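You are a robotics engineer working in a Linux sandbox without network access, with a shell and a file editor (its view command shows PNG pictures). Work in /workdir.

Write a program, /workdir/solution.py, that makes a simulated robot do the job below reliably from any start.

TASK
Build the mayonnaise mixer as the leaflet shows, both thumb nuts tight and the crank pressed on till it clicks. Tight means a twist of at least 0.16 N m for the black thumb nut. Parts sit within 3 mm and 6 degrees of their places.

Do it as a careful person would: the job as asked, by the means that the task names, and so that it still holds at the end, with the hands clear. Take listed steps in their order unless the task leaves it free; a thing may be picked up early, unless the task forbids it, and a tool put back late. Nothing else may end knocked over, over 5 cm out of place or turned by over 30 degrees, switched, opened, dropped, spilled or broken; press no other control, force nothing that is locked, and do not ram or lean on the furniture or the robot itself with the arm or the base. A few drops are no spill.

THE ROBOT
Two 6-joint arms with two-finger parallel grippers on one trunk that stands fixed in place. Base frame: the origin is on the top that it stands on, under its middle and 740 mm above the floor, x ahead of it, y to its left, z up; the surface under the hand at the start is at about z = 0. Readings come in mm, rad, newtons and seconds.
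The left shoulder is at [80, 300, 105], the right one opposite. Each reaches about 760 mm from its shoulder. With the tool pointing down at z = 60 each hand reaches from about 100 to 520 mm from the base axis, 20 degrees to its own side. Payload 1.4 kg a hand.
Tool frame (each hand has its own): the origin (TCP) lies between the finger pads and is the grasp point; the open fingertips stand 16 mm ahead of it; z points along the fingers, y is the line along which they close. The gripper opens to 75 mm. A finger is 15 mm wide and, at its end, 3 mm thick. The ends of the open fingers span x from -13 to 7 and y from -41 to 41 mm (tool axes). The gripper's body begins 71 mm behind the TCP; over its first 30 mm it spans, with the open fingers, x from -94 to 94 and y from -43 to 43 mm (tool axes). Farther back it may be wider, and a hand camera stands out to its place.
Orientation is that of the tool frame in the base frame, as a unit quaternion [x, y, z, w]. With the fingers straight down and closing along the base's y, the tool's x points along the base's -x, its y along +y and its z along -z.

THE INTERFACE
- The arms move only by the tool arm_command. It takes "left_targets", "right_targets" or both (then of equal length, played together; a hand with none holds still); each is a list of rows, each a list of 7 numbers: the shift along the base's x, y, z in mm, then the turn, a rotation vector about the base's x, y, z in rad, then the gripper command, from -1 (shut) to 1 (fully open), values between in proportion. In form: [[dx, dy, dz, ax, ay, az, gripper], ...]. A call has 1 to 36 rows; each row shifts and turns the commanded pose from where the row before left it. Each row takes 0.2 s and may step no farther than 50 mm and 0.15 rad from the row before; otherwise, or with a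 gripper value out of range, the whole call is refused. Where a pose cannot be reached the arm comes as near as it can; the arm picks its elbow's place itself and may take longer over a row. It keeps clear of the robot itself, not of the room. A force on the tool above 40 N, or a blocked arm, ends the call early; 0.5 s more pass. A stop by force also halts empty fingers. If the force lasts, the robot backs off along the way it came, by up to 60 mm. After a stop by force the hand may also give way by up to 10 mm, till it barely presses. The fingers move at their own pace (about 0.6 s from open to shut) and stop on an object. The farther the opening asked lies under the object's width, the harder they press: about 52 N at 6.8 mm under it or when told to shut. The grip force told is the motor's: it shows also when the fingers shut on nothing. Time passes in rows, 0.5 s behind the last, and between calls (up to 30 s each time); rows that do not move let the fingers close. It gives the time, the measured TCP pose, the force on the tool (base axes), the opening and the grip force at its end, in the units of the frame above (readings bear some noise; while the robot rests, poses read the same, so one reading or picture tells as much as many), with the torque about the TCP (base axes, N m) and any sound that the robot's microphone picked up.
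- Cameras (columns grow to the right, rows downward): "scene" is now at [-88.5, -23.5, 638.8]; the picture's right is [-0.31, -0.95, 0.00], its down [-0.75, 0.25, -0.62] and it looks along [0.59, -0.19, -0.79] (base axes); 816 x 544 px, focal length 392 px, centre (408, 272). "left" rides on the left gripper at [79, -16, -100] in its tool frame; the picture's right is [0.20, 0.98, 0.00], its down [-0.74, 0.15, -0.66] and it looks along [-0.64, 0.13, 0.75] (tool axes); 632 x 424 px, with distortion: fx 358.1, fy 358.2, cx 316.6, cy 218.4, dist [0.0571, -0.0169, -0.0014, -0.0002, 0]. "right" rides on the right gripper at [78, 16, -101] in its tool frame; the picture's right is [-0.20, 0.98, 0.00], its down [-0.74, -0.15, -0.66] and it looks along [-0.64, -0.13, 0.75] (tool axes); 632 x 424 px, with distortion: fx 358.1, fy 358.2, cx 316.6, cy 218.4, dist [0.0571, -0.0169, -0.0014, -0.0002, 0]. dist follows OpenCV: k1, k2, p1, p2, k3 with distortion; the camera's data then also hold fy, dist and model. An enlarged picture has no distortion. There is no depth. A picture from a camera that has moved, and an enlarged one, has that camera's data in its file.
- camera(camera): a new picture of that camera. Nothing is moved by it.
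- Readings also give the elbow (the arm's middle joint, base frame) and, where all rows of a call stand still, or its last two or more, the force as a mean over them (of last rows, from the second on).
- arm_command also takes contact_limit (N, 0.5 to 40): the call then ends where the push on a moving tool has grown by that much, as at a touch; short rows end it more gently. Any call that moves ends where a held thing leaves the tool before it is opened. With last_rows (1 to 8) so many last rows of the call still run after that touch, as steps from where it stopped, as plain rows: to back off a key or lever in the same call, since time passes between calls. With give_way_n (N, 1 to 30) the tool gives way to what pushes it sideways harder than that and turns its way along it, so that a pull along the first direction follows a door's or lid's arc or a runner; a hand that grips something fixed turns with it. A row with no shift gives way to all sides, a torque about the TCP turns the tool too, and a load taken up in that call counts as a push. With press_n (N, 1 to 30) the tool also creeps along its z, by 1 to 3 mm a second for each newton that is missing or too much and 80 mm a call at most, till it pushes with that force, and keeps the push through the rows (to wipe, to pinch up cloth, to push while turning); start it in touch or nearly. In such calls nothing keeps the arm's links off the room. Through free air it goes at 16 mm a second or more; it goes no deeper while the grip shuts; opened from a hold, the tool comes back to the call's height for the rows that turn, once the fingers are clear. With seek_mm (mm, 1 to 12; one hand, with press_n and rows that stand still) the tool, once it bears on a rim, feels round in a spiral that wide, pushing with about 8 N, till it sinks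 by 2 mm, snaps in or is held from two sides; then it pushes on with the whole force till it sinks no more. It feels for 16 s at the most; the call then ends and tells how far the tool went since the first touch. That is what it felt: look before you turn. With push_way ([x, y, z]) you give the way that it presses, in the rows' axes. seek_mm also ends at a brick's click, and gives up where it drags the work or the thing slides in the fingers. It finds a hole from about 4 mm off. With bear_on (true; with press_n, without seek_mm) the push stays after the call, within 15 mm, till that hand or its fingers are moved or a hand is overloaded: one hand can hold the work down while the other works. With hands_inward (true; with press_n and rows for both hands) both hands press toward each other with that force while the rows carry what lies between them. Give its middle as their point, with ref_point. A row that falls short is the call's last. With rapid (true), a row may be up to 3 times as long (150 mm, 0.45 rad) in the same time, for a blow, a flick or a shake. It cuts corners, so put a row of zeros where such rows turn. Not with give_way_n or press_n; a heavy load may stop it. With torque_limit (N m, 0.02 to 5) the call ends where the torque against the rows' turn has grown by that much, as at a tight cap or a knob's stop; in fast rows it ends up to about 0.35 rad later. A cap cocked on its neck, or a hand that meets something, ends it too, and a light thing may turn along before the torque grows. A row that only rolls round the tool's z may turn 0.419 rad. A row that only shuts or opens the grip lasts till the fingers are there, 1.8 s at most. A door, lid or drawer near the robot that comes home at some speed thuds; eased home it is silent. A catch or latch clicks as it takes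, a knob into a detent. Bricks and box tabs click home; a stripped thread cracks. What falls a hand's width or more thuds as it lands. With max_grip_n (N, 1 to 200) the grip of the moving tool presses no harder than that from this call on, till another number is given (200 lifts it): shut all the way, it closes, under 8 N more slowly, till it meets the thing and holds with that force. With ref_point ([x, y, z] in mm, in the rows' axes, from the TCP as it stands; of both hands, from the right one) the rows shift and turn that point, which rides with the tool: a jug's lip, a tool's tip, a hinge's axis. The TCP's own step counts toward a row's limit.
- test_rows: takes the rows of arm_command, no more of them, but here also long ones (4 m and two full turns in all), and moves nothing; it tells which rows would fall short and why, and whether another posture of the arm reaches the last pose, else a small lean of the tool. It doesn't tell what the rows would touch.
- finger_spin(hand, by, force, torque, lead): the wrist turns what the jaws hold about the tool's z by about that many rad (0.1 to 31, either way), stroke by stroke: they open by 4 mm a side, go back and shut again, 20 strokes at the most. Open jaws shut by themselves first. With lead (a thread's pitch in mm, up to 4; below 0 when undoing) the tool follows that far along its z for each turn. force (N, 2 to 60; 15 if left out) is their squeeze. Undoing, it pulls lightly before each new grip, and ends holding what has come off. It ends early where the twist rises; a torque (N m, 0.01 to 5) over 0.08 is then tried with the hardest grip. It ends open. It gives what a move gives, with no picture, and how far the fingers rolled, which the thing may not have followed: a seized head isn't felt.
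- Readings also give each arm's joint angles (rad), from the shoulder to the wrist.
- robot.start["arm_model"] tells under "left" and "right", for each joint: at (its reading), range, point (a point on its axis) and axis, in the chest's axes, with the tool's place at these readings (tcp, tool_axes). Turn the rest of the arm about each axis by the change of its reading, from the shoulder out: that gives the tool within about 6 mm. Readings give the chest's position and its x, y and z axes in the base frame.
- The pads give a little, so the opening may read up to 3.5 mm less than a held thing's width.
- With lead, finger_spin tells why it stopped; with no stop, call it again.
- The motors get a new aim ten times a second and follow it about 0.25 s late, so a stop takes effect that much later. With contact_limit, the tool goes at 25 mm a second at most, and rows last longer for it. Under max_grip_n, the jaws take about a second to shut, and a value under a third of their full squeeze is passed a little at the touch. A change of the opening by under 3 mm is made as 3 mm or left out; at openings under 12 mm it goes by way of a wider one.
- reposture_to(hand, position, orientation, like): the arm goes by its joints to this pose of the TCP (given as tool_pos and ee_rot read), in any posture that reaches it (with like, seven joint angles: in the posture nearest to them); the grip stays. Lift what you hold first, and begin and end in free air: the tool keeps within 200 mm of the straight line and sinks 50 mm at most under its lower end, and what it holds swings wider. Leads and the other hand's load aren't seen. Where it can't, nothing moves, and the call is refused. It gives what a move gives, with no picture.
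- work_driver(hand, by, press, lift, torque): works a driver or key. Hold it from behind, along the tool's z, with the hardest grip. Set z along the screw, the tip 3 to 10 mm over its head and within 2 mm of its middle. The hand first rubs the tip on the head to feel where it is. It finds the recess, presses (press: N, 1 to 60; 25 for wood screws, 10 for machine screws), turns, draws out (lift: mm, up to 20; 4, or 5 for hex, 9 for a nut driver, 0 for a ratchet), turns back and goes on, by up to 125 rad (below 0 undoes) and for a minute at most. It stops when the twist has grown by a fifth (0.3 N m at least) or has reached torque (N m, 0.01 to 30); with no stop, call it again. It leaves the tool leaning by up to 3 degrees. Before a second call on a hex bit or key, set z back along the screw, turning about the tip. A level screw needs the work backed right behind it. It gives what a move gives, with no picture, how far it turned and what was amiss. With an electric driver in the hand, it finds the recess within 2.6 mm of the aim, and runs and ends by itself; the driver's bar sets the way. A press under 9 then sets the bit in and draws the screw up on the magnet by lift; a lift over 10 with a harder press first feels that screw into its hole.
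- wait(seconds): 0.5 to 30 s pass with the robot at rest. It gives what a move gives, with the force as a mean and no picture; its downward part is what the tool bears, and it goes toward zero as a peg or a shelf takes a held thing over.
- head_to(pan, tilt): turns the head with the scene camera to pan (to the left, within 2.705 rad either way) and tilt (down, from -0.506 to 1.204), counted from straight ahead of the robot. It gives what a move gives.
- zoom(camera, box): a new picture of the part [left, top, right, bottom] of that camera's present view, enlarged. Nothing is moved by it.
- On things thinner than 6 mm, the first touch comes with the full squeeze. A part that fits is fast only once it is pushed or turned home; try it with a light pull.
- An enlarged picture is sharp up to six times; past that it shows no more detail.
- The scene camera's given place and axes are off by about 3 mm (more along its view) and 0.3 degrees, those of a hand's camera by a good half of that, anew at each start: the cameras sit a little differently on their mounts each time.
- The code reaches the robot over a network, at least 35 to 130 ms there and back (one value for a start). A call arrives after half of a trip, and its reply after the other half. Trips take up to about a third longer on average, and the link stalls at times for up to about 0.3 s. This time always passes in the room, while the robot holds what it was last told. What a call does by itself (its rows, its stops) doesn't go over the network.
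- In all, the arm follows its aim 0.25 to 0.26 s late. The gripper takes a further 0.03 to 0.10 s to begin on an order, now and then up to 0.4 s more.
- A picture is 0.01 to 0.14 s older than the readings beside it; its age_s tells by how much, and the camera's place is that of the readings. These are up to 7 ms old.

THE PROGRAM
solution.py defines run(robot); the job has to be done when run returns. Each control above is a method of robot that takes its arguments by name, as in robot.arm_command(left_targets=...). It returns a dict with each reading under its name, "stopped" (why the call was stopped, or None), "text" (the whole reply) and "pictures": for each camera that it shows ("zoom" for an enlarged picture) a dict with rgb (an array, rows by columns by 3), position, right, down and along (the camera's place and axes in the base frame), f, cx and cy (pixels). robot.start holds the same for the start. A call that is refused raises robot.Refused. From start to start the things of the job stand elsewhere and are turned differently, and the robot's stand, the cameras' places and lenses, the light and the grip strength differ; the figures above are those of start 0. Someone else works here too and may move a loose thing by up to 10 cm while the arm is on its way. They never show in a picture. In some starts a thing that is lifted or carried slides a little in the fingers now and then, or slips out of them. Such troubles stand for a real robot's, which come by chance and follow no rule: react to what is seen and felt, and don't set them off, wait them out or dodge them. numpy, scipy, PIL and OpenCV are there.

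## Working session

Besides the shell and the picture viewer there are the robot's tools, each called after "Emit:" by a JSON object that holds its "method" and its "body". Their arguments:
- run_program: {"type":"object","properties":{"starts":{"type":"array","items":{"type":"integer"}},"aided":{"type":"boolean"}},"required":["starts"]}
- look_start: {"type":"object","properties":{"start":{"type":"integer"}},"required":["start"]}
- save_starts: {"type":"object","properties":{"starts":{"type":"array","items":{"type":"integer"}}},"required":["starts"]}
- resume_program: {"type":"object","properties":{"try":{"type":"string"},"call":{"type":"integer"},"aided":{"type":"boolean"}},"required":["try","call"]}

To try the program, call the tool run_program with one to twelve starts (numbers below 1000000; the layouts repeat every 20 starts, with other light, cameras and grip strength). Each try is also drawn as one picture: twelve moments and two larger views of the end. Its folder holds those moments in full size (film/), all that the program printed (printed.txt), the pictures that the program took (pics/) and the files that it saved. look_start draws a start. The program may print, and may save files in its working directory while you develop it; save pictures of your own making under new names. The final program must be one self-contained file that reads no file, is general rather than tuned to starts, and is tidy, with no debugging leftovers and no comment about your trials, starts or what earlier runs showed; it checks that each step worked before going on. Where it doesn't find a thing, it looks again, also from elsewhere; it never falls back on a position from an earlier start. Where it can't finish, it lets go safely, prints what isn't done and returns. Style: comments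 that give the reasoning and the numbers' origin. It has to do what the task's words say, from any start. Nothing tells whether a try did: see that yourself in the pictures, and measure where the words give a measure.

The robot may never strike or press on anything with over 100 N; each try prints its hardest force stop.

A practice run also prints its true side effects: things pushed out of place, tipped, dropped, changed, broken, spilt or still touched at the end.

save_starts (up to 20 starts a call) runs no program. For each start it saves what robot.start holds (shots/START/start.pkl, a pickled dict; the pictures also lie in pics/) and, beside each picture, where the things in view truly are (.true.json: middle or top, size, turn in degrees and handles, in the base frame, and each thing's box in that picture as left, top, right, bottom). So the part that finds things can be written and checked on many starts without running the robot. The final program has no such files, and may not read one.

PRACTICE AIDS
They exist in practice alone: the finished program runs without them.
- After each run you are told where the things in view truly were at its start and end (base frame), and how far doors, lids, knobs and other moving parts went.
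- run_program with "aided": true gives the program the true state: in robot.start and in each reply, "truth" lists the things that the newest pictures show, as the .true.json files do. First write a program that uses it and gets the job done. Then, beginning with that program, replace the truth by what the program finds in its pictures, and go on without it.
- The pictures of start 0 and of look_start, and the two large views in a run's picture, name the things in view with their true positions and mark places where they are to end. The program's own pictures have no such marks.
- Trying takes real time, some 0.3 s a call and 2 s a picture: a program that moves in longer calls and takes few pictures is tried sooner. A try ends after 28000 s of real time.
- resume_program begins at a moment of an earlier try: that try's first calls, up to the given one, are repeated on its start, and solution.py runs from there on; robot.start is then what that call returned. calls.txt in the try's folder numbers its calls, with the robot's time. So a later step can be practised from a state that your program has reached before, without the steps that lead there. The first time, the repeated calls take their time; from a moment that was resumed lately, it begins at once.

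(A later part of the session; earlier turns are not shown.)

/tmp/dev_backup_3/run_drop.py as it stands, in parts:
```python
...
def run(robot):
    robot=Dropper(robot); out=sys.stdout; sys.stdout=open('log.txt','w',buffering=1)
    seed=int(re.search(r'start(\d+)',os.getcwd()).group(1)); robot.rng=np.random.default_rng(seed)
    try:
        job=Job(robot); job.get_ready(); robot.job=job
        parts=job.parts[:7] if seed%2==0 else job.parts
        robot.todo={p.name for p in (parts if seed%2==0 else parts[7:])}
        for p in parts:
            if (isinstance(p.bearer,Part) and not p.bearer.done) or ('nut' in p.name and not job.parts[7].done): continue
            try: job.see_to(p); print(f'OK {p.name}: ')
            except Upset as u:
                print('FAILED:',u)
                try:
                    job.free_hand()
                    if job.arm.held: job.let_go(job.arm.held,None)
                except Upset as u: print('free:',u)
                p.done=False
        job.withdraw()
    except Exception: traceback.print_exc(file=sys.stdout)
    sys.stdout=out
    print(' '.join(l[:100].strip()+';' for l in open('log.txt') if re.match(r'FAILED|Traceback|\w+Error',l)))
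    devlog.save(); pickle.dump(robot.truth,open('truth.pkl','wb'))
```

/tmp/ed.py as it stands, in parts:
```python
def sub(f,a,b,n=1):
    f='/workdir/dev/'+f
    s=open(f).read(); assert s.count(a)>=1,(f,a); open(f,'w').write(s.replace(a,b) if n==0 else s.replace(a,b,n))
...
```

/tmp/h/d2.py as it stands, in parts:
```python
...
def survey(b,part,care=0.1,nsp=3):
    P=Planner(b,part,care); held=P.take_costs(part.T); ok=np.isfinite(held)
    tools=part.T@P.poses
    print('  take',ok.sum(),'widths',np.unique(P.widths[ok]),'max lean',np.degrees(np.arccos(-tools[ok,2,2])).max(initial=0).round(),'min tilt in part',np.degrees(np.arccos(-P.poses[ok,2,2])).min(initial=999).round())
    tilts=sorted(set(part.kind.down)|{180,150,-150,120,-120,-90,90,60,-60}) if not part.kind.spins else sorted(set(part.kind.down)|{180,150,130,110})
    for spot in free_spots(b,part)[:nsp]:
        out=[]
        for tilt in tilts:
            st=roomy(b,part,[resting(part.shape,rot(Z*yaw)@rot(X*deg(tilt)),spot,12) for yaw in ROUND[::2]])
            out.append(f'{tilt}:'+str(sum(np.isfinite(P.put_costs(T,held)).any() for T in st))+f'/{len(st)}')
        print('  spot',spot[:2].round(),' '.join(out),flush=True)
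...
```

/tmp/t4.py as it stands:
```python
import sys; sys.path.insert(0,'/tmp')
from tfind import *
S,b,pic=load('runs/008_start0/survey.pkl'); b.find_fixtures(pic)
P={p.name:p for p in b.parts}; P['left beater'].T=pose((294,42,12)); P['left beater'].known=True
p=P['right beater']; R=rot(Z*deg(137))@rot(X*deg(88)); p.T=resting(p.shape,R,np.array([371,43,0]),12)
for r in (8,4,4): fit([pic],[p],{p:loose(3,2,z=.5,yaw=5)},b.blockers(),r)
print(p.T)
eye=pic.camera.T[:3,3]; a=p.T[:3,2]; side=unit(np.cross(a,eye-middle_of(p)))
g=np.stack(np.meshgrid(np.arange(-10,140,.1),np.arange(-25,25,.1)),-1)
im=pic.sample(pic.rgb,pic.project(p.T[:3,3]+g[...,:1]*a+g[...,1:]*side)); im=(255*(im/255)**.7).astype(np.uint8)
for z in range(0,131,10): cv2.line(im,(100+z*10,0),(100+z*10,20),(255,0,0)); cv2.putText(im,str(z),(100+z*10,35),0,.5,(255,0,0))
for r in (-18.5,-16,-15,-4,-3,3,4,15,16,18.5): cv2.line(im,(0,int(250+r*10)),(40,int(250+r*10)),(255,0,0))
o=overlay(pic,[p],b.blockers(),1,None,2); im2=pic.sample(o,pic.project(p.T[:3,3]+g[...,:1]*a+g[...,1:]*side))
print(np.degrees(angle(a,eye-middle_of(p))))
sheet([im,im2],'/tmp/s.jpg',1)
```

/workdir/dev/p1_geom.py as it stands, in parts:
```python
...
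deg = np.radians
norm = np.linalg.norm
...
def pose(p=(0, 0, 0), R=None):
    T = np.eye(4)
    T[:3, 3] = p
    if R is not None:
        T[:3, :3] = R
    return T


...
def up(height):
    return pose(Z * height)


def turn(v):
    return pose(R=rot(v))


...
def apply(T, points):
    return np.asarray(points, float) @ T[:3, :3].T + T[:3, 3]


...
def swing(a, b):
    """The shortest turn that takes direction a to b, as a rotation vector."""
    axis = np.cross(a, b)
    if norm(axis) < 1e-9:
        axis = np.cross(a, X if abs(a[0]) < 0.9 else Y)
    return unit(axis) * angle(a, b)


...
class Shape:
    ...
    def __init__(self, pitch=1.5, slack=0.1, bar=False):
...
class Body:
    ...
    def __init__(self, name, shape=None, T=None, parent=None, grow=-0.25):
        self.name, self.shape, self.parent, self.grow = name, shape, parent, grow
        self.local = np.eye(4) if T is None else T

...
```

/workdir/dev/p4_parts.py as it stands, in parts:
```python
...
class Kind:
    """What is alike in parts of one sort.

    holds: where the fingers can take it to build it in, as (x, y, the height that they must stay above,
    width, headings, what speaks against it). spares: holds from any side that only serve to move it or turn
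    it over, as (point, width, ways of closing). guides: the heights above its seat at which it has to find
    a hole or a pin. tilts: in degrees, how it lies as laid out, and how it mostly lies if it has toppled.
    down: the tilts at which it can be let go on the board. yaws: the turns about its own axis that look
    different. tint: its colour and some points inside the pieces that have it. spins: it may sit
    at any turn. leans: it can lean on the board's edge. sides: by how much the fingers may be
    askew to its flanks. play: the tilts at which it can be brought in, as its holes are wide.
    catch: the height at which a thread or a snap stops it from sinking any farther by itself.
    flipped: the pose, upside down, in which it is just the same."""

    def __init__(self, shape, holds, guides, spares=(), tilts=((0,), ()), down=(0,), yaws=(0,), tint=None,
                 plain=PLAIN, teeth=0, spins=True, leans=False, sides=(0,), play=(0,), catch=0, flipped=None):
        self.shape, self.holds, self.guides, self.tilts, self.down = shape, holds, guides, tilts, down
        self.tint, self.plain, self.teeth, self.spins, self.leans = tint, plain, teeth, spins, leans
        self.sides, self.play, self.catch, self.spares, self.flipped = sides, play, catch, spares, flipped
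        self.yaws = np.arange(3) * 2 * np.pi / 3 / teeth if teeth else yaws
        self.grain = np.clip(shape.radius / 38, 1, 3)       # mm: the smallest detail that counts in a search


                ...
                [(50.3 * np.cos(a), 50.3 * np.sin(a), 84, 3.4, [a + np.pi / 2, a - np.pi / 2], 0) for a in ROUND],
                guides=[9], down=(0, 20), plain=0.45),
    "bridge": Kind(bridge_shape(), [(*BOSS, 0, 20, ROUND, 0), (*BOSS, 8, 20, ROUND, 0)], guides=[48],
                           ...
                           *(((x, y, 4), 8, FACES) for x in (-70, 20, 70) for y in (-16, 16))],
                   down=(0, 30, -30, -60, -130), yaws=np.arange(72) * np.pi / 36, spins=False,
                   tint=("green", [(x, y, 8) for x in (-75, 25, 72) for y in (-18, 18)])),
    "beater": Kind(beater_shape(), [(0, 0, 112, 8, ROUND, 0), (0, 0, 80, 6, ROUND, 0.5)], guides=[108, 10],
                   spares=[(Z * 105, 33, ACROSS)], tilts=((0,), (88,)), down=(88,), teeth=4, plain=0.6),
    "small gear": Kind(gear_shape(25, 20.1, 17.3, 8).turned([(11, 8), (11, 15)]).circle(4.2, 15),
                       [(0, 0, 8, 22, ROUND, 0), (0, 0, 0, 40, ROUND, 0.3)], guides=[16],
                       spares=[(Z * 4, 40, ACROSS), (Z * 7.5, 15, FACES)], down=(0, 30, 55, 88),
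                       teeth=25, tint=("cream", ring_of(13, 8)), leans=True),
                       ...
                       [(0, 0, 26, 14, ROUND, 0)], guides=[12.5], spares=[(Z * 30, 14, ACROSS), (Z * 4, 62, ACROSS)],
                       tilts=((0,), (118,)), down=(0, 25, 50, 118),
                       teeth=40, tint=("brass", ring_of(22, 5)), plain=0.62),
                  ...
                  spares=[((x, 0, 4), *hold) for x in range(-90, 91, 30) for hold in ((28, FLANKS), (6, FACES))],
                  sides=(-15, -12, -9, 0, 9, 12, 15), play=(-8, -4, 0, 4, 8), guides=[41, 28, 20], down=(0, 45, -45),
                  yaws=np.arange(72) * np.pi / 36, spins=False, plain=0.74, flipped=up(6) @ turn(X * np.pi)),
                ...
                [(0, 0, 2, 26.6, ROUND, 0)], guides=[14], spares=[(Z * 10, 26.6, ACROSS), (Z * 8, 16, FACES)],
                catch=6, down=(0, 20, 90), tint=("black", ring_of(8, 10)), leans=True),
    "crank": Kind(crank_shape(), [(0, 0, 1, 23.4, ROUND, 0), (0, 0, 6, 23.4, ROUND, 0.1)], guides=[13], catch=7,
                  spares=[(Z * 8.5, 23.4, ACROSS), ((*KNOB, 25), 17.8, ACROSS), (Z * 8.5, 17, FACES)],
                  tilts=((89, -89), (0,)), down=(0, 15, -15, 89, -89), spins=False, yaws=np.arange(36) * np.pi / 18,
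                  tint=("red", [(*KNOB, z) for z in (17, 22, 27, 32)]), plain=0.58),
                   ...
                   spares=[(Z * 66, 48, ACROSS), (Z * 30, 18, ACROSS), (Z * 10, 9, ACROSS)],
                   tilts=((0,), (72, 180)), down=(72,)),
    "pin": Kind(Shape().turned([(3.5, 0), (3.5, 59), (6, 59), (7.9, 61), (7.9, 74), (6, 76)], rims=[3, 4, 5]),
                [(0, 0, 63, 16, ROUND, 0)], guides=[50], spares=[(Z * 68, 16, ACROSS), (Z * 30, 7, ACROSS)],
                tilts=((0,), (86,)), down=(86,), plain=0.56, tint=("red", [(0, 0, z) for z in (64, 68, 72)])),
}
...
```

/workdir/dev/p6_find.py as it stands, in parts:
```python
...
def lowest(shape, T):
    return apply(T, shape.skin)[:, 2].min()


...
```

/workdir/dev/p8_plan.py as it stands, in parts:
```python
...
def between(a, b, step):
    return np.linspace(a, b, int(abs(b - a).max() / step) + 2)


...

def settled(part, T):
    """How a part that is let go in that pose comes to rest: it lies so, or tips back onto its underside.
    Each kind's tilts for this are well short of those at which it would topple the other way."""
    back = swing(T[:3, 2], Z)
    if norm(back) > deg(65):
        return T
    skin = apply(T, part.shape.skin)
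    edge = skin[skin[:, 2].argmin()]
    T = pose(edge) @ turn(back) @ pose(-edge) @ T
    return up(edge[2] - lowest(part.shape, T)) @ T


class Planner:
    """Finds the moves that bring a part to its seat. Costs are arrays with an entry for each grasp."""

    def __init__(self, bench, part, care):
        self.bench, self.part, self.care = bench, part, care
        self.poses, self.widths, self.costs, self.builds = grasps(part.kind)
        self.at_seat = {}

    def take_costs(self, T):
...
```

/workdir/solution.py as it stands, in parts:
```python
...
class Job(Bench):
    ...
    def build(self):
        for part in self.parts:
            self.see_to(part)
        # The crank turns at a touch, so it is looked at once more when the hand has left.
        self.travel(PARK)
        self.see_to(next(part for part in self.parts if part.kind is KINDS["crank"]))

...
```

```bash
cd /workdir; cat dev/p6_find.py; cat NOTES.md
```

```text
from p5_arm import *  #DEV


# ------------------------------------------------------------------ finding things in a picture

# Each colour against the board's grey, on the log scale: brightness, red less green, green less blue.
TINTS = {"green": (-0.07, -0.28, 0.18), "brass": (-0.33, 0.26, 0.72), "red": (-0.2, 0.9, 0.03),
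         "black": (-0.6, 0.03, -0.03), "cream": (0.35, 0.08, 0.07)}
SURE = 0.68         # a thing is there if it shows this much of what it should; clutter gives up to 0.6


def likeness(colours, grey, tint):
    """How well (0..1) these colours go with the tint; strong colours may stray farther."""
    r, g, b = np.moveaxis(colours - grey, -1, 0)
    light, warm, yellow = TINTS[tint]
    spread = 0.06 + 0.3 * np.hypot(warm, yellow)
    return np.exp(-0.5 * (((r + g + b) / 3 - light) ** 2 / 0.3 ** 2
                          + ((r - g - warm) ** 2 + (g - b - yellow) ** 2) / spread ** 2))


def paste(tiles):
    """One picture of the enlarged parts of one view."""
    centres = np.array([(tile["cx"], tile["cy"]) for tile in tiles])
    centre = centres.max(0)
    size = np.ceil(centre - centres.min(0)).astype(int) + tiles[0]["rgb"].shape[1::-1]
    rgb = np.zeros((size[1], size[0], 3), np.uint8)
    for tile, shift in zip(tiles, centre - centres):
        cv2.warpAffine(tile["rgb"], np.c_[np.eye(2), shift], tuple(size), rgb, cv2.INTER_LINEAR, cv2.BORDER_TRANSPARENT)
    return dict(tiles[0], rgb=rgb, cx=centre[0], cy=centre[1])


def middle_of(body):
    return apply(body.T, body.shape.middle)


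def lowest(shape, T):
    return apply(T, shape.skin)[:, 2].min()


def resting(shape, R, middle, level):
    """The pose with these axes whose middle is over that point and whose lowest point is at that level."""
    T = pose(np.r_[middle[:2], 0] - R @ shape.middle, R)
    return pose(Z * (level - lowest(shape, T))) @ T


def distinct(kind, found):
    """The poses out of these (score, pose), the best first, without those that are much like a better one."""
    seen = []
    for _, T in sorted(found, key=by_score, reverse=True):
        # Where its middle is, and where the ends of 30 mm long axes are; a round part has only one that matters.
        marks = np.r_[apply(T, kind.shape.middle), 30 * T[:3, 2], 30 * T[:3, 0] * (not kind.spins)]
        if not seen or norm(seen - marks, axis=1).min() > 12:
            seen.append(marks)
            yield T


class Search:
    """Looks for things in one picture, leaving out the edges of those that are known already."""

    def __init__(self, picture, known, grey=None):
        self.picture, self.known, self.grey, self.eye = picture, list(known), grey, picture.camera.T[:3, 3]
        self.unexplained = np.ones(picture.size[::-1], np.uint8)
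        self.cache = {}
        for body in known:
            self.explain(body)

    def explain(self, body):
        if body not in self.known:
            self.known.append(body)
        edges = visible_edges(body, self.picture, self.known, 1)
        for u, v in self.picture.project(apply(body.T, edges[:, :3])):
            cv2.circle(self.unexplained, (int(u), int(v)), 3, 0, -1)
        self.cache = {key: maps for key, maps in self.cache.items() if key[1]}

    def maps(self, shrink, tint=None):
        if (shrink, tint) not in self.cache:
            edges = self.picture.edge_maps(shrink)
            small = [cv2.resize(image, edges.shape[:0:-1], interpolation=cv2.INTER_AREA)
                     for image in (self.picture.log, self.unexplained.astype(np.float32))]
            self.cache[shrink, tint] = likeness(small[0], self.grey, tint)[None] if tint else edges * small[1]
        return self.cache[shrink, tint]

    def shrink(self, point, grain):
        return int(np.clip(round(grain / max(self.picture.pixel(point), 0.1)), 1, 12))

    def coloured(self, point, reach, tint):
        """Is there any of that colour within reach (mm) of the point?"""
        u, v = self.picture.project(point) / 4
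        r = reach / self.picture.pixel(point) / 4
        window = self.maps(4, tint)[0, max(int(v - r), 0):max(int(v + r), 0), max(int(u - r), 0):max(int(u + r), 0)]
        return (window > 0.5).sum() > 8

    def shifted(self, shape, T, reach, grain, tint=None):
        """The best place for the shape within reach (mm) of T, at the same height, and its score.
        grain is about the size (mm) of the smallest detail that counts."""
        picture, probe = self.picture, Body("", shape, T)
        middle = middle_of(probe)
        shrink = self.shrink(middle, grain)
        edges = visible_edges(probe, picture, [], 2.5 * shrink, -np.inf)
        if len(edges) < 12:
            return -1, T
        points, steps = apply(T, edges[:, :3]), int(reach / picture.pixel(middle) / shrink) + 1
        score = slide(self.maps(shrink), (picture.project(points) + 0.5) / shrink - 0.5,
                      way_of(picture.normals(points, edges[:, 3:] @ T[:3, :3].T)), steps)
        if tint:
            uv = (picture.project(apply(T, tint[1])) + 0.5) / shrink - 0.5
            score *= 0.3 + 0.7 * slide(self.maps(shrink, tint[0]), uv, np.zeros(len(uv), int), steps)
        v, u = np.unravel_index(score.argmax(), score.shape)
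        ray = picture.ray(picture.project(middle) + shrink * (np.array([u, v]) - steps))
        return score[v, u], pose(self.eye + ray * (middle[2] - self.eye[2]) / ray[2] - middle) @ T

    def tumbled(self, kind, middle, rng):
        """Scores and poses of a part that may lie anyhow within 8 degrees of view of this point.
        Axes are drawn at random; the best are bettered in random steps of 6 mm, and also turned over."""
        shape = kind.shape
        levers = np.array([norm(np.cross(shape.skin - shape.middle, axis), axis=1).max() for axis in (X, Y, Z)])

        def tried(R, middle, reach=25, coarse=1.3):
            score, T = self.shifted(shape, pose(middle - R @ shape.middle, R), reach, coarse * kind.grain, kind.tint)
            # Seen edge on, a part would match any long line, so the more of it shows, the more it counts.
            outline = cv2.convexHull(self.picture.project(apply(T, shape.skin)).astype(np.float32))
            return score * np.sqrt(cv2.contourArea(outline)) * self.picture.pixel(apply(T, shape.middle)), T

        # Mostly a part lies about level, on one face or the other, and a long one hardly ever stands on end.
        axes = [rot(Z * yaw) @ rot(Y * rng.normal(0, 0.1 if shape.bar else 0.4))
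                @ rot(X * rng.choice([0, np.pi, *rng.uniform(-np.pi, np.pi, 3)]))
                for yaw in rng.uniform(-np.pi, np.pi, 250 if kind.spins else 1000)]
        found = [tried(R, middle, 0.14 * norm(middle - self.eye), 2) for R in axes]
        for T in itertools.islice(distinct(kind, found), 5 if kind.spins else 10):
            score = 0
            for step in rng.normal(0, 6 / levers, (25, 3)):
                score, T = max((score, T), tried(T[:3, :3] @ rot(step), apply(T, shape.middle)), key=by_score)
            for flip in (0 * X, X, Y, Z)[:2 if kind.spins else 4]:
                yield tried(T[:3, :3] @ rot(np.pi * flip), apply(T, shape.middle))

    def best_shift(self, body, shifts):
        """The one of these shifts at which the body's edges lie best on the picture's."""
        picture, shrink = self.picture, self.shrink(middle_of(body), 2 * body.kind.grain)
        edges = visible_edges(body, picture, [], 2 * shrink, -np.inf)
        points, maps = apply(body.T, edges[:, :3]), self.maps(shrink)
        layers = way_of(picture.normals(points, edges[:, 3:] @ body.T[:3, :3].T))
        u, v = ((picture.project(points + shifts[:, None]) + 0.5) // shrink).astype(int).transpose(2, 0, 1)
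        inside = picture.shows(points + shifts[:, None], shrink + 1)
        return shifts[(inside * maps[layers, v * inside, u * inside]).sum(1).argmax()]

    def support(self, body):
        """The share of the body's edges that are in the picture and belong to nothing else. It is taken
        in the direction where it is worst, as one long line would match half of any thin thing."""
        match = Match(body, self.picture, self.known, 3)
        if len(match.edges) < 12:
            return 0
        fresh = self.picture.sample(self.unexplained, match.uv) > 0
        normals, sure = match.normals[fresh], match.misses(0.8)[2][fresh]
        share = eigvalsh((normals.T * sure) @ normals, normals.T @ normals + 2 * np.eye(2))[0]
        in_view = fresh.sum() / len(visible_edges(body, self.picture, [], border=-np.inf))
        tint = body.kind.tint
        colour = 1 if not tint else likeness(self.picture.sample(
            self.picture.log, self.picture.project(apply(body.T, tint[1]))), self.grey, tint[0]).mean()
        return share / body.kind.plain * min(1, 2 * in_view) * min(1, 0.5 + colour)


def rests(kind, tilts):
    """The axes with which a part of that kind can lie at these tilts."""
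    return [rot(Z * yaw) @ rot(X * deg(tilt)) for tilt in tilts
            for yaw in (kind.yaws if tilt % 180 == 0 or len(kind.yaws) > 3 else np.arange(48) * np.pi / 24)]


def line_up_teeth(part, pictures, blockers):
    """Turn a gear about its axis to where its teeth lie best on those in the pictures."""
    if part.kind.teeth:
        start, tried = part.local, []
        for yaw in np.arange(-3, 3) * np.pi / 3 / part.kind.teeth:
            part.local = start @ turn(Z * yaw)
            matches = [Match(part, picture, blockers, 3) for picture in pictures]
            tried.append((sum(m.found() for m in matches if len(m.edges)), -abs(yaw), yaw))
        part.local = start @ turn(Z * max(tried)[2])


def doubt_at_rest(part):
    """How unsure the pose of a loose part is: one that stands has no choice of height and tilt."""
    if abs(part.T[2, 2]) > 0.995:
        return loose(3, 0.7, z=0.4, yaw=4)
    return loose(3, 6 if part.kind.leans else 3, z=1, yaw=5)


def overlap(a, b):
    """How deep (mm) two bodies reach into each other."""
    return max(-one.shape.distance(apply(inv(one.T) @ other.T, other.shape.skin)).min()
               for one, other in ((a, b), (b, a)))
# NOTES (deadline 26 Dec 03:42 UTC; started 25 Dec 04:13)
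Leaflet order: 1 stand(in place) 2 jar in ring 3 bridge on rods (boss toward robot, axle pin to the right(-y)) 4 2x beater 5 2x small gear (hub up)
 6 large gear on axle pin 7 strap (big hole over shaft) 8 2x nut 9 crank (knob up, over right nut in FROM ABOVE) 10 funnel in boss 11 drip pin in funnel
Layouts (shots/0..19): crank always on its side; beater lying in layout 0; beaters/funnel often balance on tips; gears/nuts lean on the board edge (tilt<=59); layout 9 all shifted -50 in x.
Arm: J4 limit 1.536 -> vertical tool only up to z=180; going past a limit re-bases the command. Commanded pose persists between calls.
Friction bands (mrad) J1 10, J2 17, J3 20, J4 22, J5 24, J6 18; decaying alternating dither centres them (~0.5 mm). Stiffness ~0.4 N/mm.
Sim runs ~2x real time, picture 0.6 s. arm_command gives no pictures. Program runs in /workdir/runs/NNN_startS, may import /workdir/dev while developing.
```

```bash
cp -r /workdir/dev /tmp/dev_backup_4; cd /tmp; cat > /tmp/e5.py <<'EOF'
from ed import *
f='p4_parts.py'
sub(f,'''    down: the tilts at which it can be let go on the board. yaws: the turns about its own axis that look
    different. tint:''','''    down: the tilts at which it can lie on the board, each with those from which it tips there when let go.
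    yaws: the turns about its own axis that look different. tint:''')
sub(f,'''tilts=((0,), ()), down=(0,), yaws''','''tilts=((0,), ()), down=None, yaws''')
sub(f,'down=(0, 20), plain=0.45','down={0: [20]}, plain=0.45')
sub(f,'down=(0, 30, -30, -60, -130),','down={0: [30, -30, -60], -130: [-140], 171: []},')
sub(f,'down=(88,),','down={88: []},')
sub(f,'down=(0, 30, 55, 88),','down={0: [30, 55], 90: [95], 180: []},')
sub(f,'down=(0, 25, 50, 118),','down={0: [25, 50], 118: []},')
sub(f,'down=(0, 45, -45),','down={0: [45, -45]},')
sub(f,'down=(0, 20, 90),','down={0: [20], 90: [105], 180: []},')
sub(f,'down=(0, 15, -15, 89, -89),','down={0: [15, -15], 89: [], -89: []},')
sub(f,'down=(72,)),','down={72: [], 180: []}),')
sub(f,'down=(86,),','down={86: []},')
sub(f,'''        self.shape, self.holds, self.guides, self.tilts, self.down = shape, holds, guides, tilts, down
''','''        self.shape, self.holds, self.guides, self.tilts = shape, holds, guides, tilts
        self.down = {tilt: rest for rest, others in down.items() for tilt in (rest, *others)}
''')
sub(f,'def __init__(self, shape, holds, guides, spares=(), tilts=((0,), ()), down=None, yaws','def __init__(self, shape, holds, guides, down, spares=(), tilts=((0,), ()), yaws')
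f='p8_plan.py'
between(f,'def settled(part, T):','class Planner:','''def settled(part, T):
    """How a part that is let go in that pose comes to rest: it tips over the edge that it stands on.
    Each kind's tilts for this are well short of those at which it would topple the other way."""
    back, down = swing(T[:3, 2], Z), part.kind.down
    rest = abs(down[min(down, key=lambda tilt: abs(deg(abs(tilt)) - norm(back)))])
    skin = apply(T, part.shape.skin)
    edge = skin[skin[:, 2].argmin()]
    T = pose(edge) @ turn(back - deg(rest) * back / max(norm(back), 1e-9)) @ pose(-edge) @ T
    return up(edge[2] - lowest(part.shape, T)) @ T


''')
EOF
python /tmp/e5.py; cd /workdir; grep -n "def swing" -A12 dev/p1_geom.py; cd /tmp/h; export OMP_NUM_THREADS=1; sed -i 's/set(part.kind.down)|/set(part.kind.down)|/' d2.py; (time python d2.py "12,'bridge',(535,-235),-106,169,8" ) 2>&1 & (time python d2.py "15,'right thumb nut',(342,-516),0,180" "15,'left small gear',(342,-516),0,180" "15,'left small gear',(420,-116),0,180") 2>&1; wait
```

```text
69:def swing(a, b):
70-    """The shortest turn that takes direction a to b, as a rotation vector."""
71-    axis = np.cross(a, b)
72-    if norm(axis) < 1e-9:
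73-        axis = np.cross(a, X if abs(a[0]) < 0.9 else Y)
74-    return unit(axis) * angle(a, b)
75-
76-
77-def moved(T, step):
78-    """T shifted by step[:3] and turned about its own origin by step[3:] (outer axes)."""
79-    return pose(T[:3, 3] + step[:3], rot(step[3:]) @ T[:3, :3])
80-
81-
/tmp/h/d2.py:6: RuntimeWarning: invalid value encountered in arccos
  print('  take',ok.sum(),'widths',np.unique(P.widths[ok]),'max lean',np.degrees(np.arccos(-tools[ok,2,2])).max(initial=0).round(),'min tilt in part',np.degrees(np.arccos(-P.poses[ok,2,2])).min(initial=999).round())
(12, 'bridge', (535, -235), -106, 169, 8)
  take 7 widths [52] max lean 46.0 min tilt in part 135.0
  spot [445. -15.] -150:2/9 -140:1/9 -130:0/9 -120:0/9 -90:0/10 -60:0/10 -30:0/9 0:0/9 30:0/9 60:0/9 90:0/10 120:1/10 150:2/9 171:1/9 180:3/9
  spot [465. -95.] -150:0/3 -140:0/4 -130:0/3 -120:0/3 -90:0/5 -60:0/4 -30:0/3 0:0/3 30:0/4 60:0/7 90:0/10 120:0/7 150:0/4 171:2/4 180:1/4
  spot [505.  45.] -150:0/0 -140:0/0 -130:0/0 -120:0/0 -90:0/0 -60:0/0 -30:0/0 0:0/0 30:0/0 60:0/0 90:0/0 120:0/0 150:0/0 171:0/0 180:0/0
(15, 'right thumb nut', (342, -516), 0, 180)
  take 227 widths [26.6] max lean nan min tilt in part nan
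  spot [ 285. -555.] 0:0/12 20:0/12 90:0/12 105:6/12 110:8/12 130:9/12 150:12/12 180:12/12
  spot [425. -55.] 0:0/12 20:0/12 90:0/12 105:4/12 110:5/12 130:9/12 150:12/12 180:12/12
  spot [ 285. -475.] 0:0/12 20:0/12 90:0/12 105:5/12 110:5/12 130:9/12 150:12/12 180:12/12
  plan (np.int64(52), (array([ 494., -295.,   41.]), 171)) 14

real	0m15.963s
user	0m14.951s
sys	0m0.662s
  plan (np.float64(26.6), (array([ 278., -551.,   29.]), 105)) 9
(15, 'left small gear', (342, -516), 0, 180)
  take 242 widths [40] max lean nan min tilt in part nan
  spot [425. -35.] 0:0/12 30:0/12 55:0/12 90:0/12 95:1/12 110:6/12 130:9/12 150:10/12 180:12/12
  spot [425.  45.] 0:0/12 30:0/12 55:0/12 90:2/12 95:2/12 110:5/12 130:7/12 150:9/12 180:12/12
  spot [485.   5.] 0:0/12 30:0/12 55:0/12 90:1/12 95:3/12 110:6/12 130:7/12 150:9/12 180:12/12
  plan (np.int64(40), (array([425., -42.,  31.]), 95)) 6
(15, 'left small gear', (420, -116), 0, 180)
  take 137 widths [40] max lean nan min tilt in part nan
  spot [425. -35.] 0:0/12 30:0/12 55:0/12 90:0/12 95:3/12 110:5/12 130:8/12 150:12/12 180:12/12
  spot [425.  45.] 0:0/12 30:0/12 55:0/12 90:2/12 95:3/12 110:6/12 130:7/12 150:11/12 180:12/12
  spot [485.   5.] 0:0/12 30:0/12 55:0/12 90:2/12 95:3/12 110:6/12 130:6/12 150:8/12 180:12/12
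  plan (np.int64(40), (array([429., -41.,  31.]), 95)) 5

real	0m37.912s
user	0m36.266s
sys	0m1.495s
```

```bash
cd /tmp; cat > /tmp/e6.py <<'EOF'
from ed import *
f='p8_plan.py'
between(f,'def settled(part, T):','class Planner:','''def settled(part, T):
    """How a part that is let go in that pose comes to rest: it lies so, or tips over the edge that it
    stands on. Each kind's tilts for this are well short of those at which it would topple the other way."""
    back = swing(T[:3, 2], Z)
    tilt = max(np.degrees(norm(back)), 1e-6)
    rest = next((abs(end) for start, end in part.kind.down.items() if abs(abs(start) - tilt) < 2), tilt * (tilt > 65))
    skin = apply(T, part.shape.skin)
    edge = skin[skin[:, 2].argmin()]
    T = pose(edge) @ turn(back * (1 - rest / tilt)) @ pose(-edge) @ T
    return up(edge[2] - lowest(part.shape, T)) @ T


''')
EOF
python /tmp/e6.py; cd /workdir; export OMP_NUM_THREADS=1; (timeout 570 python /tmp/mock3.py 'bridge,funnel' 9 1 > /tmp/m3a.txt 2>&1 &  timeout 570 python /tmp/mock3.py 'small gear,nut' 9 1 > /tmp/m3b.txt 2>&1; wait); cat /tmp/h/show.sh; bash /tmp/h/show.sh /tmp/m3a.txt /tmp/m3b.txt
```

```text
cat "$@" | sed -E "s/^[0-9]+ \[[^]]*\] //; s/sim [0-9]+ calls [0-9]+ pics [0-9]+ //; s/\(\[[^]]*\]\)//g; s/![a-z ]+: (the [a-z ]+ can't be taken as it lies)/!no plan/g; s/the [a-z ]+ can't be built in//" | cut -c1-200
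OK cpu 16 bridge t180 at [ 474. -348.]; ->[502 -215 t139]; ->[479 1 t60]; ->[510 -245 t0]; bridge x4 {('bridge', 'put_in', 'pick_up'): [-2.2, 3.0]}
OK cpu 10 bridge t-130 at [ 474. -402.]; ->[436 -19 t129]; ->[405 -92 t30]; bridge x3 {}
OK cpu 2 bridge t0 at [ 458. -281.]; ->[510 -245 t0]; bridge x2 {}
OK cpu 13 bridge t180 at [ 461. -110.]; ->[480 -23 t139]; ->[421 -80 t60]; bridge x3 {('bridge', 'put_in', 'pick_up'): [-1.8, 14.9]}
OK cpu 7 bridge t-130 at [ 413. -329.]; ->[409 1 t60]; ->[460 -245 t0]; bridge x3 {}
OK cpu 3 bridge t0 at [ 520. -232.]; ->[510 -245 t0]; bridge x2 {}
OK cpu 14 bridge t180 at [413. -54.]; ->[413 -30 t139]; ->[422 -15 t129]; bridge x3 {}
OK cpu 8 bridge t-130 at [ 433. -154.]; ->[453 0 t139]; ->[453 0 t139]; bridge x3 {}
OK cpu 1 bridge t0 at [ 483. -236.] {}
OK cpu 5 funnel t72 at [ 510. -283.]; ->[322 -504 t72]; funnel x2 {}
OK cpu 92 funnel t180 at [ 423. -539.]; ->[305 -535 t179]; ->[274 -552 t72]; funnel x3; [funnel 92s] {}
OK cpu 1 funnel t72 at [ 326. -460.] {}
OK cpu 92 funnel t180 at [ 332. -492.]; ->[305 -535 t179]; ->[274 -552 t72]; funnel x3; [funnel 92s] {('funnel', 'put_in', 'pick_up'): [-3.8, -0.6]}
OK cpu 1 funnel t72 at [ 442. -259.] {}
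OK cpu 16 funnel t180 at [ 364. -563.]; ->[274 -552 t72]; funnel x2 {('funnel', 'put_in', 'pick_up'): [-1.4, 3.3]}
OK cpu 7 funnel t72 at [ 445. -482.]; ->[322 -504 t72]; funnel x2 {}
OK cpu 85 funnel t180 at [ 452. -409.]; ->[305 -535 t179]; ->[274 -552 t72]; funnel x3; [funnel 85s] {('funnel', 'put_in', 'pick_up'): [-2.6, 1.1]}
OK cpu 1 funnel t72 at [ 459. -381.] {}
OK cpu 23 left small gear t180 at [ 210. -229.]; ->[505 -215 t179]; ->[428 -41 t94]; left small gear x3; [left small gear 22s] {}
OK cpu 5 left small gear t90 at [ 384. -194.]; ->[418 -35 t55]; left small gear x2 {}
OK cpu 1 left small gear t0 at [ 196. -384.] {}
OK cpu 37 left small gear t180 at [ 181. -174.]; ->[305 -555 t179]; ->[428 -41 t94]; left small gear x3; [left small gear 37s] {}
OK cpu 1 left small gear t90 at [ 335. -289.] {}
OK cpu 1 left small gear t0 at [ 245. -486.] {}
OK cpu 34 left small gear t180 at [ 343. -416.]; ->[265 -555 t179]; ->[425 -42 t94]; left small gear x3; [left small gear 34s] {}
OK cpu 3 left small gear t90 at [ 330. -392.]; ->[428 -41 t94]; left small gear x2 {}
OK cpu 1 left small gear t0 at [ 479. -272.] {}
OK cpu 28 left thumb nut t180 at [ 438. -249.]; ->[265 -555 t179]; ->[421 -48 t104]; left thumb nut x3; [left thumb nut 28s] {}
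OK cpu 1 left thumb nut t90 at [ 463. -341.] {}
OK cpu 1 left thumb nut t0 at [ 158. -579.] {}
OK cpu 7 left thumb nut t180 at [ 204. -326.]; ->[278 -551 t104]; left thumb nut x2 {}
OK cpu 5 left thumb nut t90 at [ 217. -391.]; ->[381 -51 t104]; left thumb nut x2 {}
OK cpu 1 left thumb nut t0 at [ 283. -555.] {}
OK cpu 25 left thumb nut t180 at [ 350. -414.]; ->[265 -555 t179]; ->[421 -48 t104]; left thumb nut x3; [left thumb nut 25s] {}
OK cpu 1 left thumb nut t90 at [ 372. -449.] {}
OK cpu 1 left thumb nut t0 at [ 156. -396.] {}
```

```bash
cd /workdir; export OMP_NUM_THREADS=1; cat /tmp/tsurvey.py | head -40; (timeout 560 python /tmp/h/t4.py 034_start314:1 034_start315:2,4 034_start313:1 > /tmp/t4.txt 2>&1 & timeout 560 python /tmp/tsurvey.py 033_start312 033_start313 033_start314 033_start315 033_start316 033_start317 033_start318 033_start319 033_start320 033_start321 033_start322 033_start323 > /tmp/ts.txt 2>&1; wait); cat /tmp/t4.txt | cut -c1-220; cat /tmp/ts.txt | cut -c1-260
```

```text
"""re-run find_parts on recorded surveys; compare with the truth"""
import sys; sys.path.insert(0,'/workdir/dev')
from vl import *
import io,contextlib,time,re
for run in sys.argv[1:]:
    d,allb,bodies,arms,pics=load(run,1)
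    r=R(); r.start=pickle.load(open('/workdir/shots/0/start.pkl','rb')); b=Job(r)
    for x in (b.board,b.stand,b.leaflet): x.T=d['bodies'][x.name]
    b.fixtures=[b.stand,b.foot,b.board,b.rack,b.leaflet,b.rests,b.room]; b.blockers=lambda:b.things()+arms
    o=io.StringIO(); t=time.time()
    with contextlib.redirect_stdout(o): b.find_parts(pics[0])
    tr=pickle.load(open(f'/workdir/runs/{run}/truth.pkl','rb')); T=[x for n in sorted(tr) if n<20 for x in tr[n]]
    errs={p.name:round(min(norm(middle_of(p)-x['centre']) for x in T if p.name.split()[-1] in x['name']),1) for p in b.parts if p.known}
    print(run[-3:],'%.0fs'%(time.time()-t),'missing',[p.name for p in b.parts if not p.known],'far',{k:float(v) for k,v in errs.items() if v>8},' '.join(re.sub(r'\s+',' ',l)[6:] for l in o.getvalue().splitlines() if 'gear' in l),flush=True)
== 034_start314 bridge [17, 18, 20, 22, 24] {(337.0, -250.0, 148.0): 6}
  picture 18 92s [ 341. -250.  148.] 5
  picture 20 95s [ 341. -251.  148.] 6
  picture 22 97s [ 341. -251.  148.] 6
  picture 24 173s [ 341. -251.  148.] 6
== 034_start315 left thumb nut [79, 80, 82, 84, 86, 88, 90, 92, 94, 96] {(272.0, -604.0, 12.0): 57, (425.0, -249.0, 20.0): 180}
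  picture 82 44s [ 425. -251.   20.] 180
  picture 84 53s [ 425. -251.   20.] 179
  picture 86 53s [ 425. -251.   20.] 179
  picture 88 54s [ 425. -251.   20.] 179
  picture 90 57s [ 425. -251.   20.] 179
  picture 92 58s [ 425. -251.   20.] 179
  picture 94 59s [ 425. -251.   20.] 179
  picture 96 67s [ 425. -251.   18.] 180
== 034_start315 right thumb nut [145, 146, 148, 150, 152] {(342.0, -516.0, 20.0): 180, (305.0, -160.0, 182.0): 180}
  picture 146 29s [ 305. -161.  183.] 179
  picture 148 29s [ 305. -161.  183.] 179
  picture 150 30s [ 305. -161.  183.] 179
  picture 152 30s [ 305. -161.  183.] 179
== 034_start313 strap [56, 57, 59, 61, 63, 65, 67, 69, 71, 73, 75, 77, 79] {(399.0, -254.0, 20.0): 22}
  picture 61 143s [ 394. -251.   20.] 21
  picture 63 147s [ 394. -251.   20.] 21
  picture 65 161s [ 394. -251.   20.] 20
  picture 67 168s [ 394. -251.   20.] 20
  picture 69 168s [ 394. -251.   20.] 20
  picture 71 169s [ 394. -251.   20.] 20
  picture 73 172s [ 394. -251.   20.] 20
312 23s missing [] far {}  gear 0.99 [ 363. -484. 41.] 0 True small gear 0.97 [ 278. -516. 20.] 0 True  small gear 0.94 [ 267. -414. 20.] 0 True
313 22s missing [] far {}  gear 1.0 [ 343. -495. 41.] 0 True small gear 0.94 [ 169. -432. 8.] 0 True  small gear 0.91 [ 252. -460. 20.] 0 True
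314 23s missing [] far {}  gear 1.04 [ 355. -440. 41.] 0 True small gear 0.99 [ 205. -451. 8.] 0 True  small gear 0.91 [ 284. -540. 20.] 0 True
315 22s missing [] far {}  gear 1.03 [ 392. -436. 41.] 0 True small gear 1.06 [ 210. -425. 15.] 25 True  small gear 0.99 [ 263. -542. 20.] 0 True
316 22s missing [] far {}  gear 1.04 [ 344. -470. 41.] 0 True small gear 0.98 [ 177. -411. 8.] 1 True  small gear 0.94 [ 248. -451. 20.] 0 True
317 23s missing [] far {}  gear 0.94 [ 406. -434. 41.] 1 True small gear 0.92 [ 244. -433. 20.] 0 True  small gear 0.88 [ 255. -522. 20.] 0 True
318 23s missing [] far {}  gear 1.03 [ 367. -455. 41.] 1 True small gear 1.01 [ 202. -448. 8.] 0 True  small gear 0.94 [ 277. -466. 20.] 0 True
319 23s missing [] far {}  gear 1.05 [ 352. -489. 41.] 0 True small gear 1.07 [ 236. -412. 20.] 0 True  small gear 1.02 [ 180. -447. 8.] 0 True
320 35s missing [] far {}  gear 0.99 [ 394. -437. 41.] 0 True small gear 0.99 [ 284. -546. 20.] 0 True  small gear 0.99 [ 179. -383. 8.] 0 True
321 23s missing [] far {'crank': 8.8}  gear 1.02 [ 348. -440. 41.] 0 True small gear 1.0 [ 206. -450. 14.] 22 True  small gear 0.92 [ 269. -416. 20.] 0 True
322 23s missing ['right small gear'] far {}  gear 1.01 [ 353. -460. 41.] 1 True small gear 0.94 [ 196. -396. 8.] 0 True
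323 23s missing [] far {}  gear 1.02 [ 501. -407. 41.] 1 True small gear 0.98 [ 275. -443. 20.] 0 True  small gear 0.98 [ 197. -404. 8.] 0 True
```

```bash
cd /workdir; python - <<'EOF'
s=open('dev/run_drop.py').read()
s=s.replace("""        robot.todo={p.name for p in (parts if seed%2==0 else parts[7:])}
""","""        robot.todo={p.name for p in (parts if seed%2==0 else parts[7:])}
        if seed>=330: robot.todo-={'jar','bridge','strap','crank','funnel','drip pin'}
        if seed%2 and seed!=313: parts=parts[:10]
""")
open('dev/run_drop.py','w').write(s)
EOF
python dev/build.py /tmp/sol_v4.py | head -3; cp dev/run_drop.py solution.py
```

```text
unused: []
undefined: set()
2512 lines; over 120: [745, 798]
```

Emit:
{"method": "run_program", "body": {"starts": [312,315,330,332], "aided": true}}

```text
start 312: the program ran to its end; ended at 2424 s after 1024 calls; force stops 0; side effects: mixer bridge was dropped, not set down; mixer beater1 was dropped, not set down; mixer beater0 was dropped, not set down; picture: runs/035_start312/film.png
truly, at the start (base frame, mm): mixer jar middle [488.0, 15.0, 65.0], turned -89.0 degrees; mixer bridge middle [499.0, -231.0, 26.0], turned -93.0 degrees; wire beater middle [360.0, -76.0, 76.0], turned 98.0 degrees; small gear middle [270.0, -415.0, 19.0], turned -90.0 degrees; wire beater middle [293.0, -5.0, 76.0], turned 71.0 degrees; small gear middle [281.0, -517.0, 19.0], turned -155.0 degrees; large gear middle [366.0, -485.0, 41.0], turned -162.0 degrees; gear strap middle [425.0, -245.0, 23.0], turned -90.0 degrees; oil funnel middle [500.0, -555.0, 49.0], turned -90.0 degrees; drip pin middle [500.0, -480.0, 50.0], turned -90.0 degrees; black thumb nut middle [216.0, -404.0, 13.0], turned 99.0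 degrees; black thumb nut middle [362.0, -405.0, 20.0], turned -79.0 degrees; mixer crank middle [424.0, -391.0, 23.0], turned -161.0 degrees; red napkin middle [481.0, 226.0, 18.0], its own corners [[499.0, 219.0, 8.0], [533.0, 145.0, 10.0], [459.0, 111.0, 1.0], [379.0, 328.0, 1.0]], 33% lying open; blue peg tin middle [270.0, 290.0, 15.0], turned -90.0 degrees; clothes peg middle [260.0, 195.0, 6.0], turned -90.0 degrees
truly, at the end (base frame, mm): mixer jar middle [307.0, -234.0, 79.0], turned -111.0 degrees; mixer bridge middle [294.0, -255.0, 154.0], turned -90.0 degrees; wire beater middle [304.0, -216.0, 104.0], turned 69.0 degrees; small gear middle [304.0, -254.0, 159.0], turned -15.0 degrees; wire beater middle [304.0, -254.0, 104.0], turned 170.0 degrees; small gear middle [349.0, -320.0, 33.0], turned -114.0 degrees; large gear middle [304.0, -303.0, 180.0], turned -156.0 degrees; gear strap middle [429.0, -244.0, 23.0], turned -88.0 degrees; oil funnel middle [500.0, -555.0, 49.0], turned -90.0 degrees; drip pin middle [500.0, -480.0, 50.0], turned -90.0 degrees; black thumb nut middle [216.0, -404.0, 13.0], turned 99.0 degrees; black thumb nut middle [360.0, -401.0, 20.0], turned -84.0 degrees; mixer crank middle [423.0, -391.0, 23.0], turned -162.0 degrees; red napkin middle [481.0, 226.0, 18.0], its own corners [[499.0, 219.0, 8.0], [533.0, 145.0, 10.0], [459.0, 111.0, 1.0], [379.0, 328.0, 1.0]], 33% lying open; blue peg tin middle [270.0, 290.0, 15.0], turned -90.0 degrees; clothes peg middle [260.0, 195.0, 6.0], turned -90.0 degrees
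FAILED: the left small gear can't be built in;

start 315: the program ran to its end; ended at 1079 s after 479 calls; force stops 0; side effects: none; picture: runs/035_start315/film.png
truly, at the start (base frame, mm): mixer jar middle [415.0, -4.0, 65.0], turned -67.0 degrees; mixer bridge middle [499.0, -245.0, 26.0], turned -90.0 degrees; wire beater middle [290.0, 40.0, 76.0], turned -90.0 degrees; small gear middle [211.0, -424.0, 14.0], turned 71.0 degrees; wire beater middle [290.0, -40.0, 76.0], turned -90.0 degrees; small gear middle [264.0, -541.0, 19.0], turned -113.0 degrees; large gear middle [393.0, -435.0, 41.0], turned 79.0 degrees; gear strap middle [425.0, -245.0, 23.0], turned -90.0 degrees; oil funnel middle [513.0, -557.0, 49.0], turned -36.0 degrees; drip pin middle [500.0, -480.0, 50.0], turned -90.0 degrees; black thumb nut middle [272.0, -604.0, 12.0], turned -122.0 degrees; black thumb nut middle [337.0, -522.0, 20.0], turned 124.0 degrees; mixer crank middle [404.0, -514.0, 23.0], turned -20.0 degrees; red napkin middle [481.0, 226.0, 18.0], its own corners [[499.0, 219.0, 8.0], [533.0, 145.0, 10.0], [459.0, 111.0, 1.0], [379.0, 328.0, 1.0]], 33% lying open; blue peg tin middle [270.0, 290.0, 15.0], turned -90.0 degrees; clothes peg middle [260.0, 195.0, 6.0], turned -90.0 degrees
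truly, at the end (base frame, mm): mixer jar middle [306.0, -234.0, 79.0], turned -85.0 degrees; mixer bridge middle [294.0, -255.0, 154.0], turned -90.0 degrees; wire beater middle [305.0, -253.0, 104.0], turned -134.0 degrees; small gear middle [306.0, -216.0, 159.0], turned 173.0 degrees; wire beater middle [305.0, -216.0, 104.0], turned -120.0 degrees; small gear middle [305.0, -253.0, 159.0], turned -44.0 degrees; large gear middle [305.0, -303.0, 180.0], turned 84.0 degrees; gear strap middle [384.0, -258.0, 15.0], turned -91.0 degrees; oil funnel middle [513.0, -557.0, 49.0], turned -36.0 degrees; drip pin middle [500.0, -480.0, 50.0], turned -90.0 degrees; black thumb nut middle [272.0, -604.0, 12.0], turned -122.0 degrees; black thumb nut middle [337.0, -522.0, 20.0], turned 124.0 degrees; mixer crank middle [404.0, -514.0, 23.0], turned -20.0 degrees; red napkin middle [481.0, 226.0, 18.0], its own corners [[499.0, 219.0, 8.0], [533.0, 145.0, 10.0], [459.0, 111.0, 1.0], [379.0, 328.0, 1.0]], 33% lying open; blue peg tin middle [270.0, 290.0, 15.0], turned -90.0 degrees; clothes peg middle [260.0, 195.0, 6.0], turned -90.0 degrees
FAILED: the strap can't be built in;

start 330: the program ran to its end; ended at 1369 s after 599 calls; force stops 0; side effects: none; picture: runs/035_start330/film.png
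truly, at the start (base frame, mm): mixer jar middle [463.0, 20.0, 65.0], turned 169.0 degrees; mixer bridge middle [499.0, -245.0, 26.0], turned -90.0 degrees; wire beater middle [290.0, 40.0, 76.0], turned -90.0 degrees; small gear middle [185.0, -385.0, 7.0], turned 114.0 degrees; wire beater middle [350.0, -54.0, 76.0], turned 84.0 degrees; small gear middle [204.0, -464.0, 7.0], turned -48.0 degrees; large gear middle [350.0, -440.0, 41.0], turned -90.0 degrees; gear strap middle [425.0, -245.0, 23.0], turned -90.0 degrees; oil funnel middle [468.0, -400.0, 49.0], turned -136.0 degrees; drip pin middle [500.0, -480.0, 50.0], turned -90.0 degrees; black thumb nut middle [270.0, -555.0, 20.0], turned -90.0 degrees; black thumb nut middle [529.0, -554.0, 20.0], turned -36.0 degrees; mixer crank middle [430.0, -539.0, 23.0], turned -106.0 degrees; red napkin middle [481.0, 226.0, 18.0], its own corners [[499.0, 219.0, 8.0], [533.0, 145.0, 10.0], [459.0, 111.0, 1.0], [379.0, 328.0, 1.0]], 33% lying open; blue peg tin middle [270.0, 290.0, 15.0], turned -90.0 degrees; clothes peg middle [260.0, 195.0, 6.0], turned -90.0 degrees
truly, at the end (base frame, mm): mixer jar middle [306.0, -235.0, 79.0], turned 147.0 degrees; mixer bridge middle [295.0, -255.0, 154.0], turned -90.0 degrees; wire beater middle [305.0, -255.0, 104.0], turned -86.0 degrees; small gear middle [185.0, -385.0, 7.0], turned 114.0 degrees; wire beater middle [514.0, -265.0, 27.0], turned 105.0 degrees; small gear middle [305.0, -255.0, 159.0], turned 5.0 degrees; large gear middle [305.0, -304.0, 180.0], turned -179.0 degrees; gear strap middle [426.0, -245.0, 23.0], turned -90.0 degrees; oil funnel middle [468.0, -400.0, 49.0], turned -137.0 degrees; drip pin middle [500.0, -480.0, 50.0], turned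 -90.0 degrees; black thumb nut middle [270.0, -555.0, 20.0], turned -90.0 degrees; black thumb nut middle [529.0, -554.0, 20.0], turned -36.0 degrees; mixer crank middle [430.0, -539.0, 23.0], turned -106.0 degrees; red napkin middle [481.0, 226.0, 18.0], its own corners [[499.0, 219.0, 8.0], [533.0, 145.0, 10.0], [459.0, 111.0, 1.0], [379.0, 328.0, 1.0]], 33% lying open; blue peg tin middle [270.0, 290.0, 15.0], turned -90.0 degrees; clothes peg middle [260.0, 195.0, 6.0], turned -90.0 degrees
FAILED: the left beater can't be built in;

start 332: the program ran to its end; ended at 4299 s after 1001 calls; force stops 0; side effects: none; picture: runs/035_start332/film.png
truly, at the start (base frame, mm): mixer jar middle [488.0, 15.0, 65.0], turned -89.0 degrees; mixer bridge middle [499.0, -231.0, 26.0], turned -93.0 degrees; wire beater middle [360.0, -76.0, 76.0], turned 98.0 degrees; small gear middle [270.0, -415.0, 19.0], turned -90.0 degrees; wire beater middle [293.0, -5.0, 76.0], turned 71.0 degrees; small gear middle [281.0, -517.0, 19.0], turned -155.0 degrees; large gear middle [366.0, -485.0, 41.0], turned -162.0 degrees; gear strap middle [425.0, -245.0, 23.0], turned -90.0 degrees; oil funnel middle [500.0, -555.0, 49.0], turned -90.0 degrees; drip pin middle [500.0, -480.0, 50.0], turned -90.0 degrees; black thumb nut middle [216.0, -404.0, 13.0], turned 99.0 degrees; black thumb nut middle [362.0, -405.0, 20.0], turned -79.0 degrees; mixer crank middle [424.0, -391.0, 23.0], turned -161.0 degrees; red napkin middle [481.0, 226.0, 18.0], its own corners [[499.0, 219.0, 8.0], [533.0, 145.0, 10.0], [459.0, 111.0, 1.0], [379.0, 328.0, 1.0]], 33% lying open; blue peg tin middle [270.0, 290.0, 15.0], turned -90.0 degrees; clothes peg middle [260.0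, 195.0, 6.0], turned -90.0 degrees
truly, at the end (base frame, mm): mixer jar middle [305.0, -236.0, 79.0], turned -101.0 degrees; mixer bridge middle [294.0, -255.0, 154.0], turned -90.0 degrees; wire beater middle [347.0, -164.0, 41.0], turned -137.0 degrees; small gear middle [270.0, -415.0, 19.0], turned -90.0 degrees; wire beater middle [291.0, -88.0, 29.0], turned 132.0 degrees; small gear middle [281.0, -517.0, 19.0], turned -155.0 degrees; large gear middle [304.0, -303.0, 180.0], turned -159.0 degrees; gear strap middle [423.0, -225.0, 23.0], turned -89.0 degrees; oil funnel middle [500.0, -555.0, 49.0], turned -90.0 degrees; drip pin middle [500.0, -480.0, 50.0], turned -90.0 degrees; black thumb nut middle [216.0, -404.0, 13.0], turned 99.0 degrees; mixer crank middle [439.0, -383.0, 23.0], turned -152.0 degrees; red napkin middle [481.0, 226.0, 18.0], its own corners [[499.0, 219.0, 8.0], [533.0, 145.0, 10.0], [459.0, 111.0, 1.0], [379.0, 328.0, 1.0]], 33% lying open; blue peg tin middle [270.0, 290.0, 15.0], turned -90.0 degrees; clothes peg middle [260.0, 195.0, 6.0], turned -90.0 degrees
FAILED: the left beater can't be built in; FAILED: the right beater can't be built in;
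```

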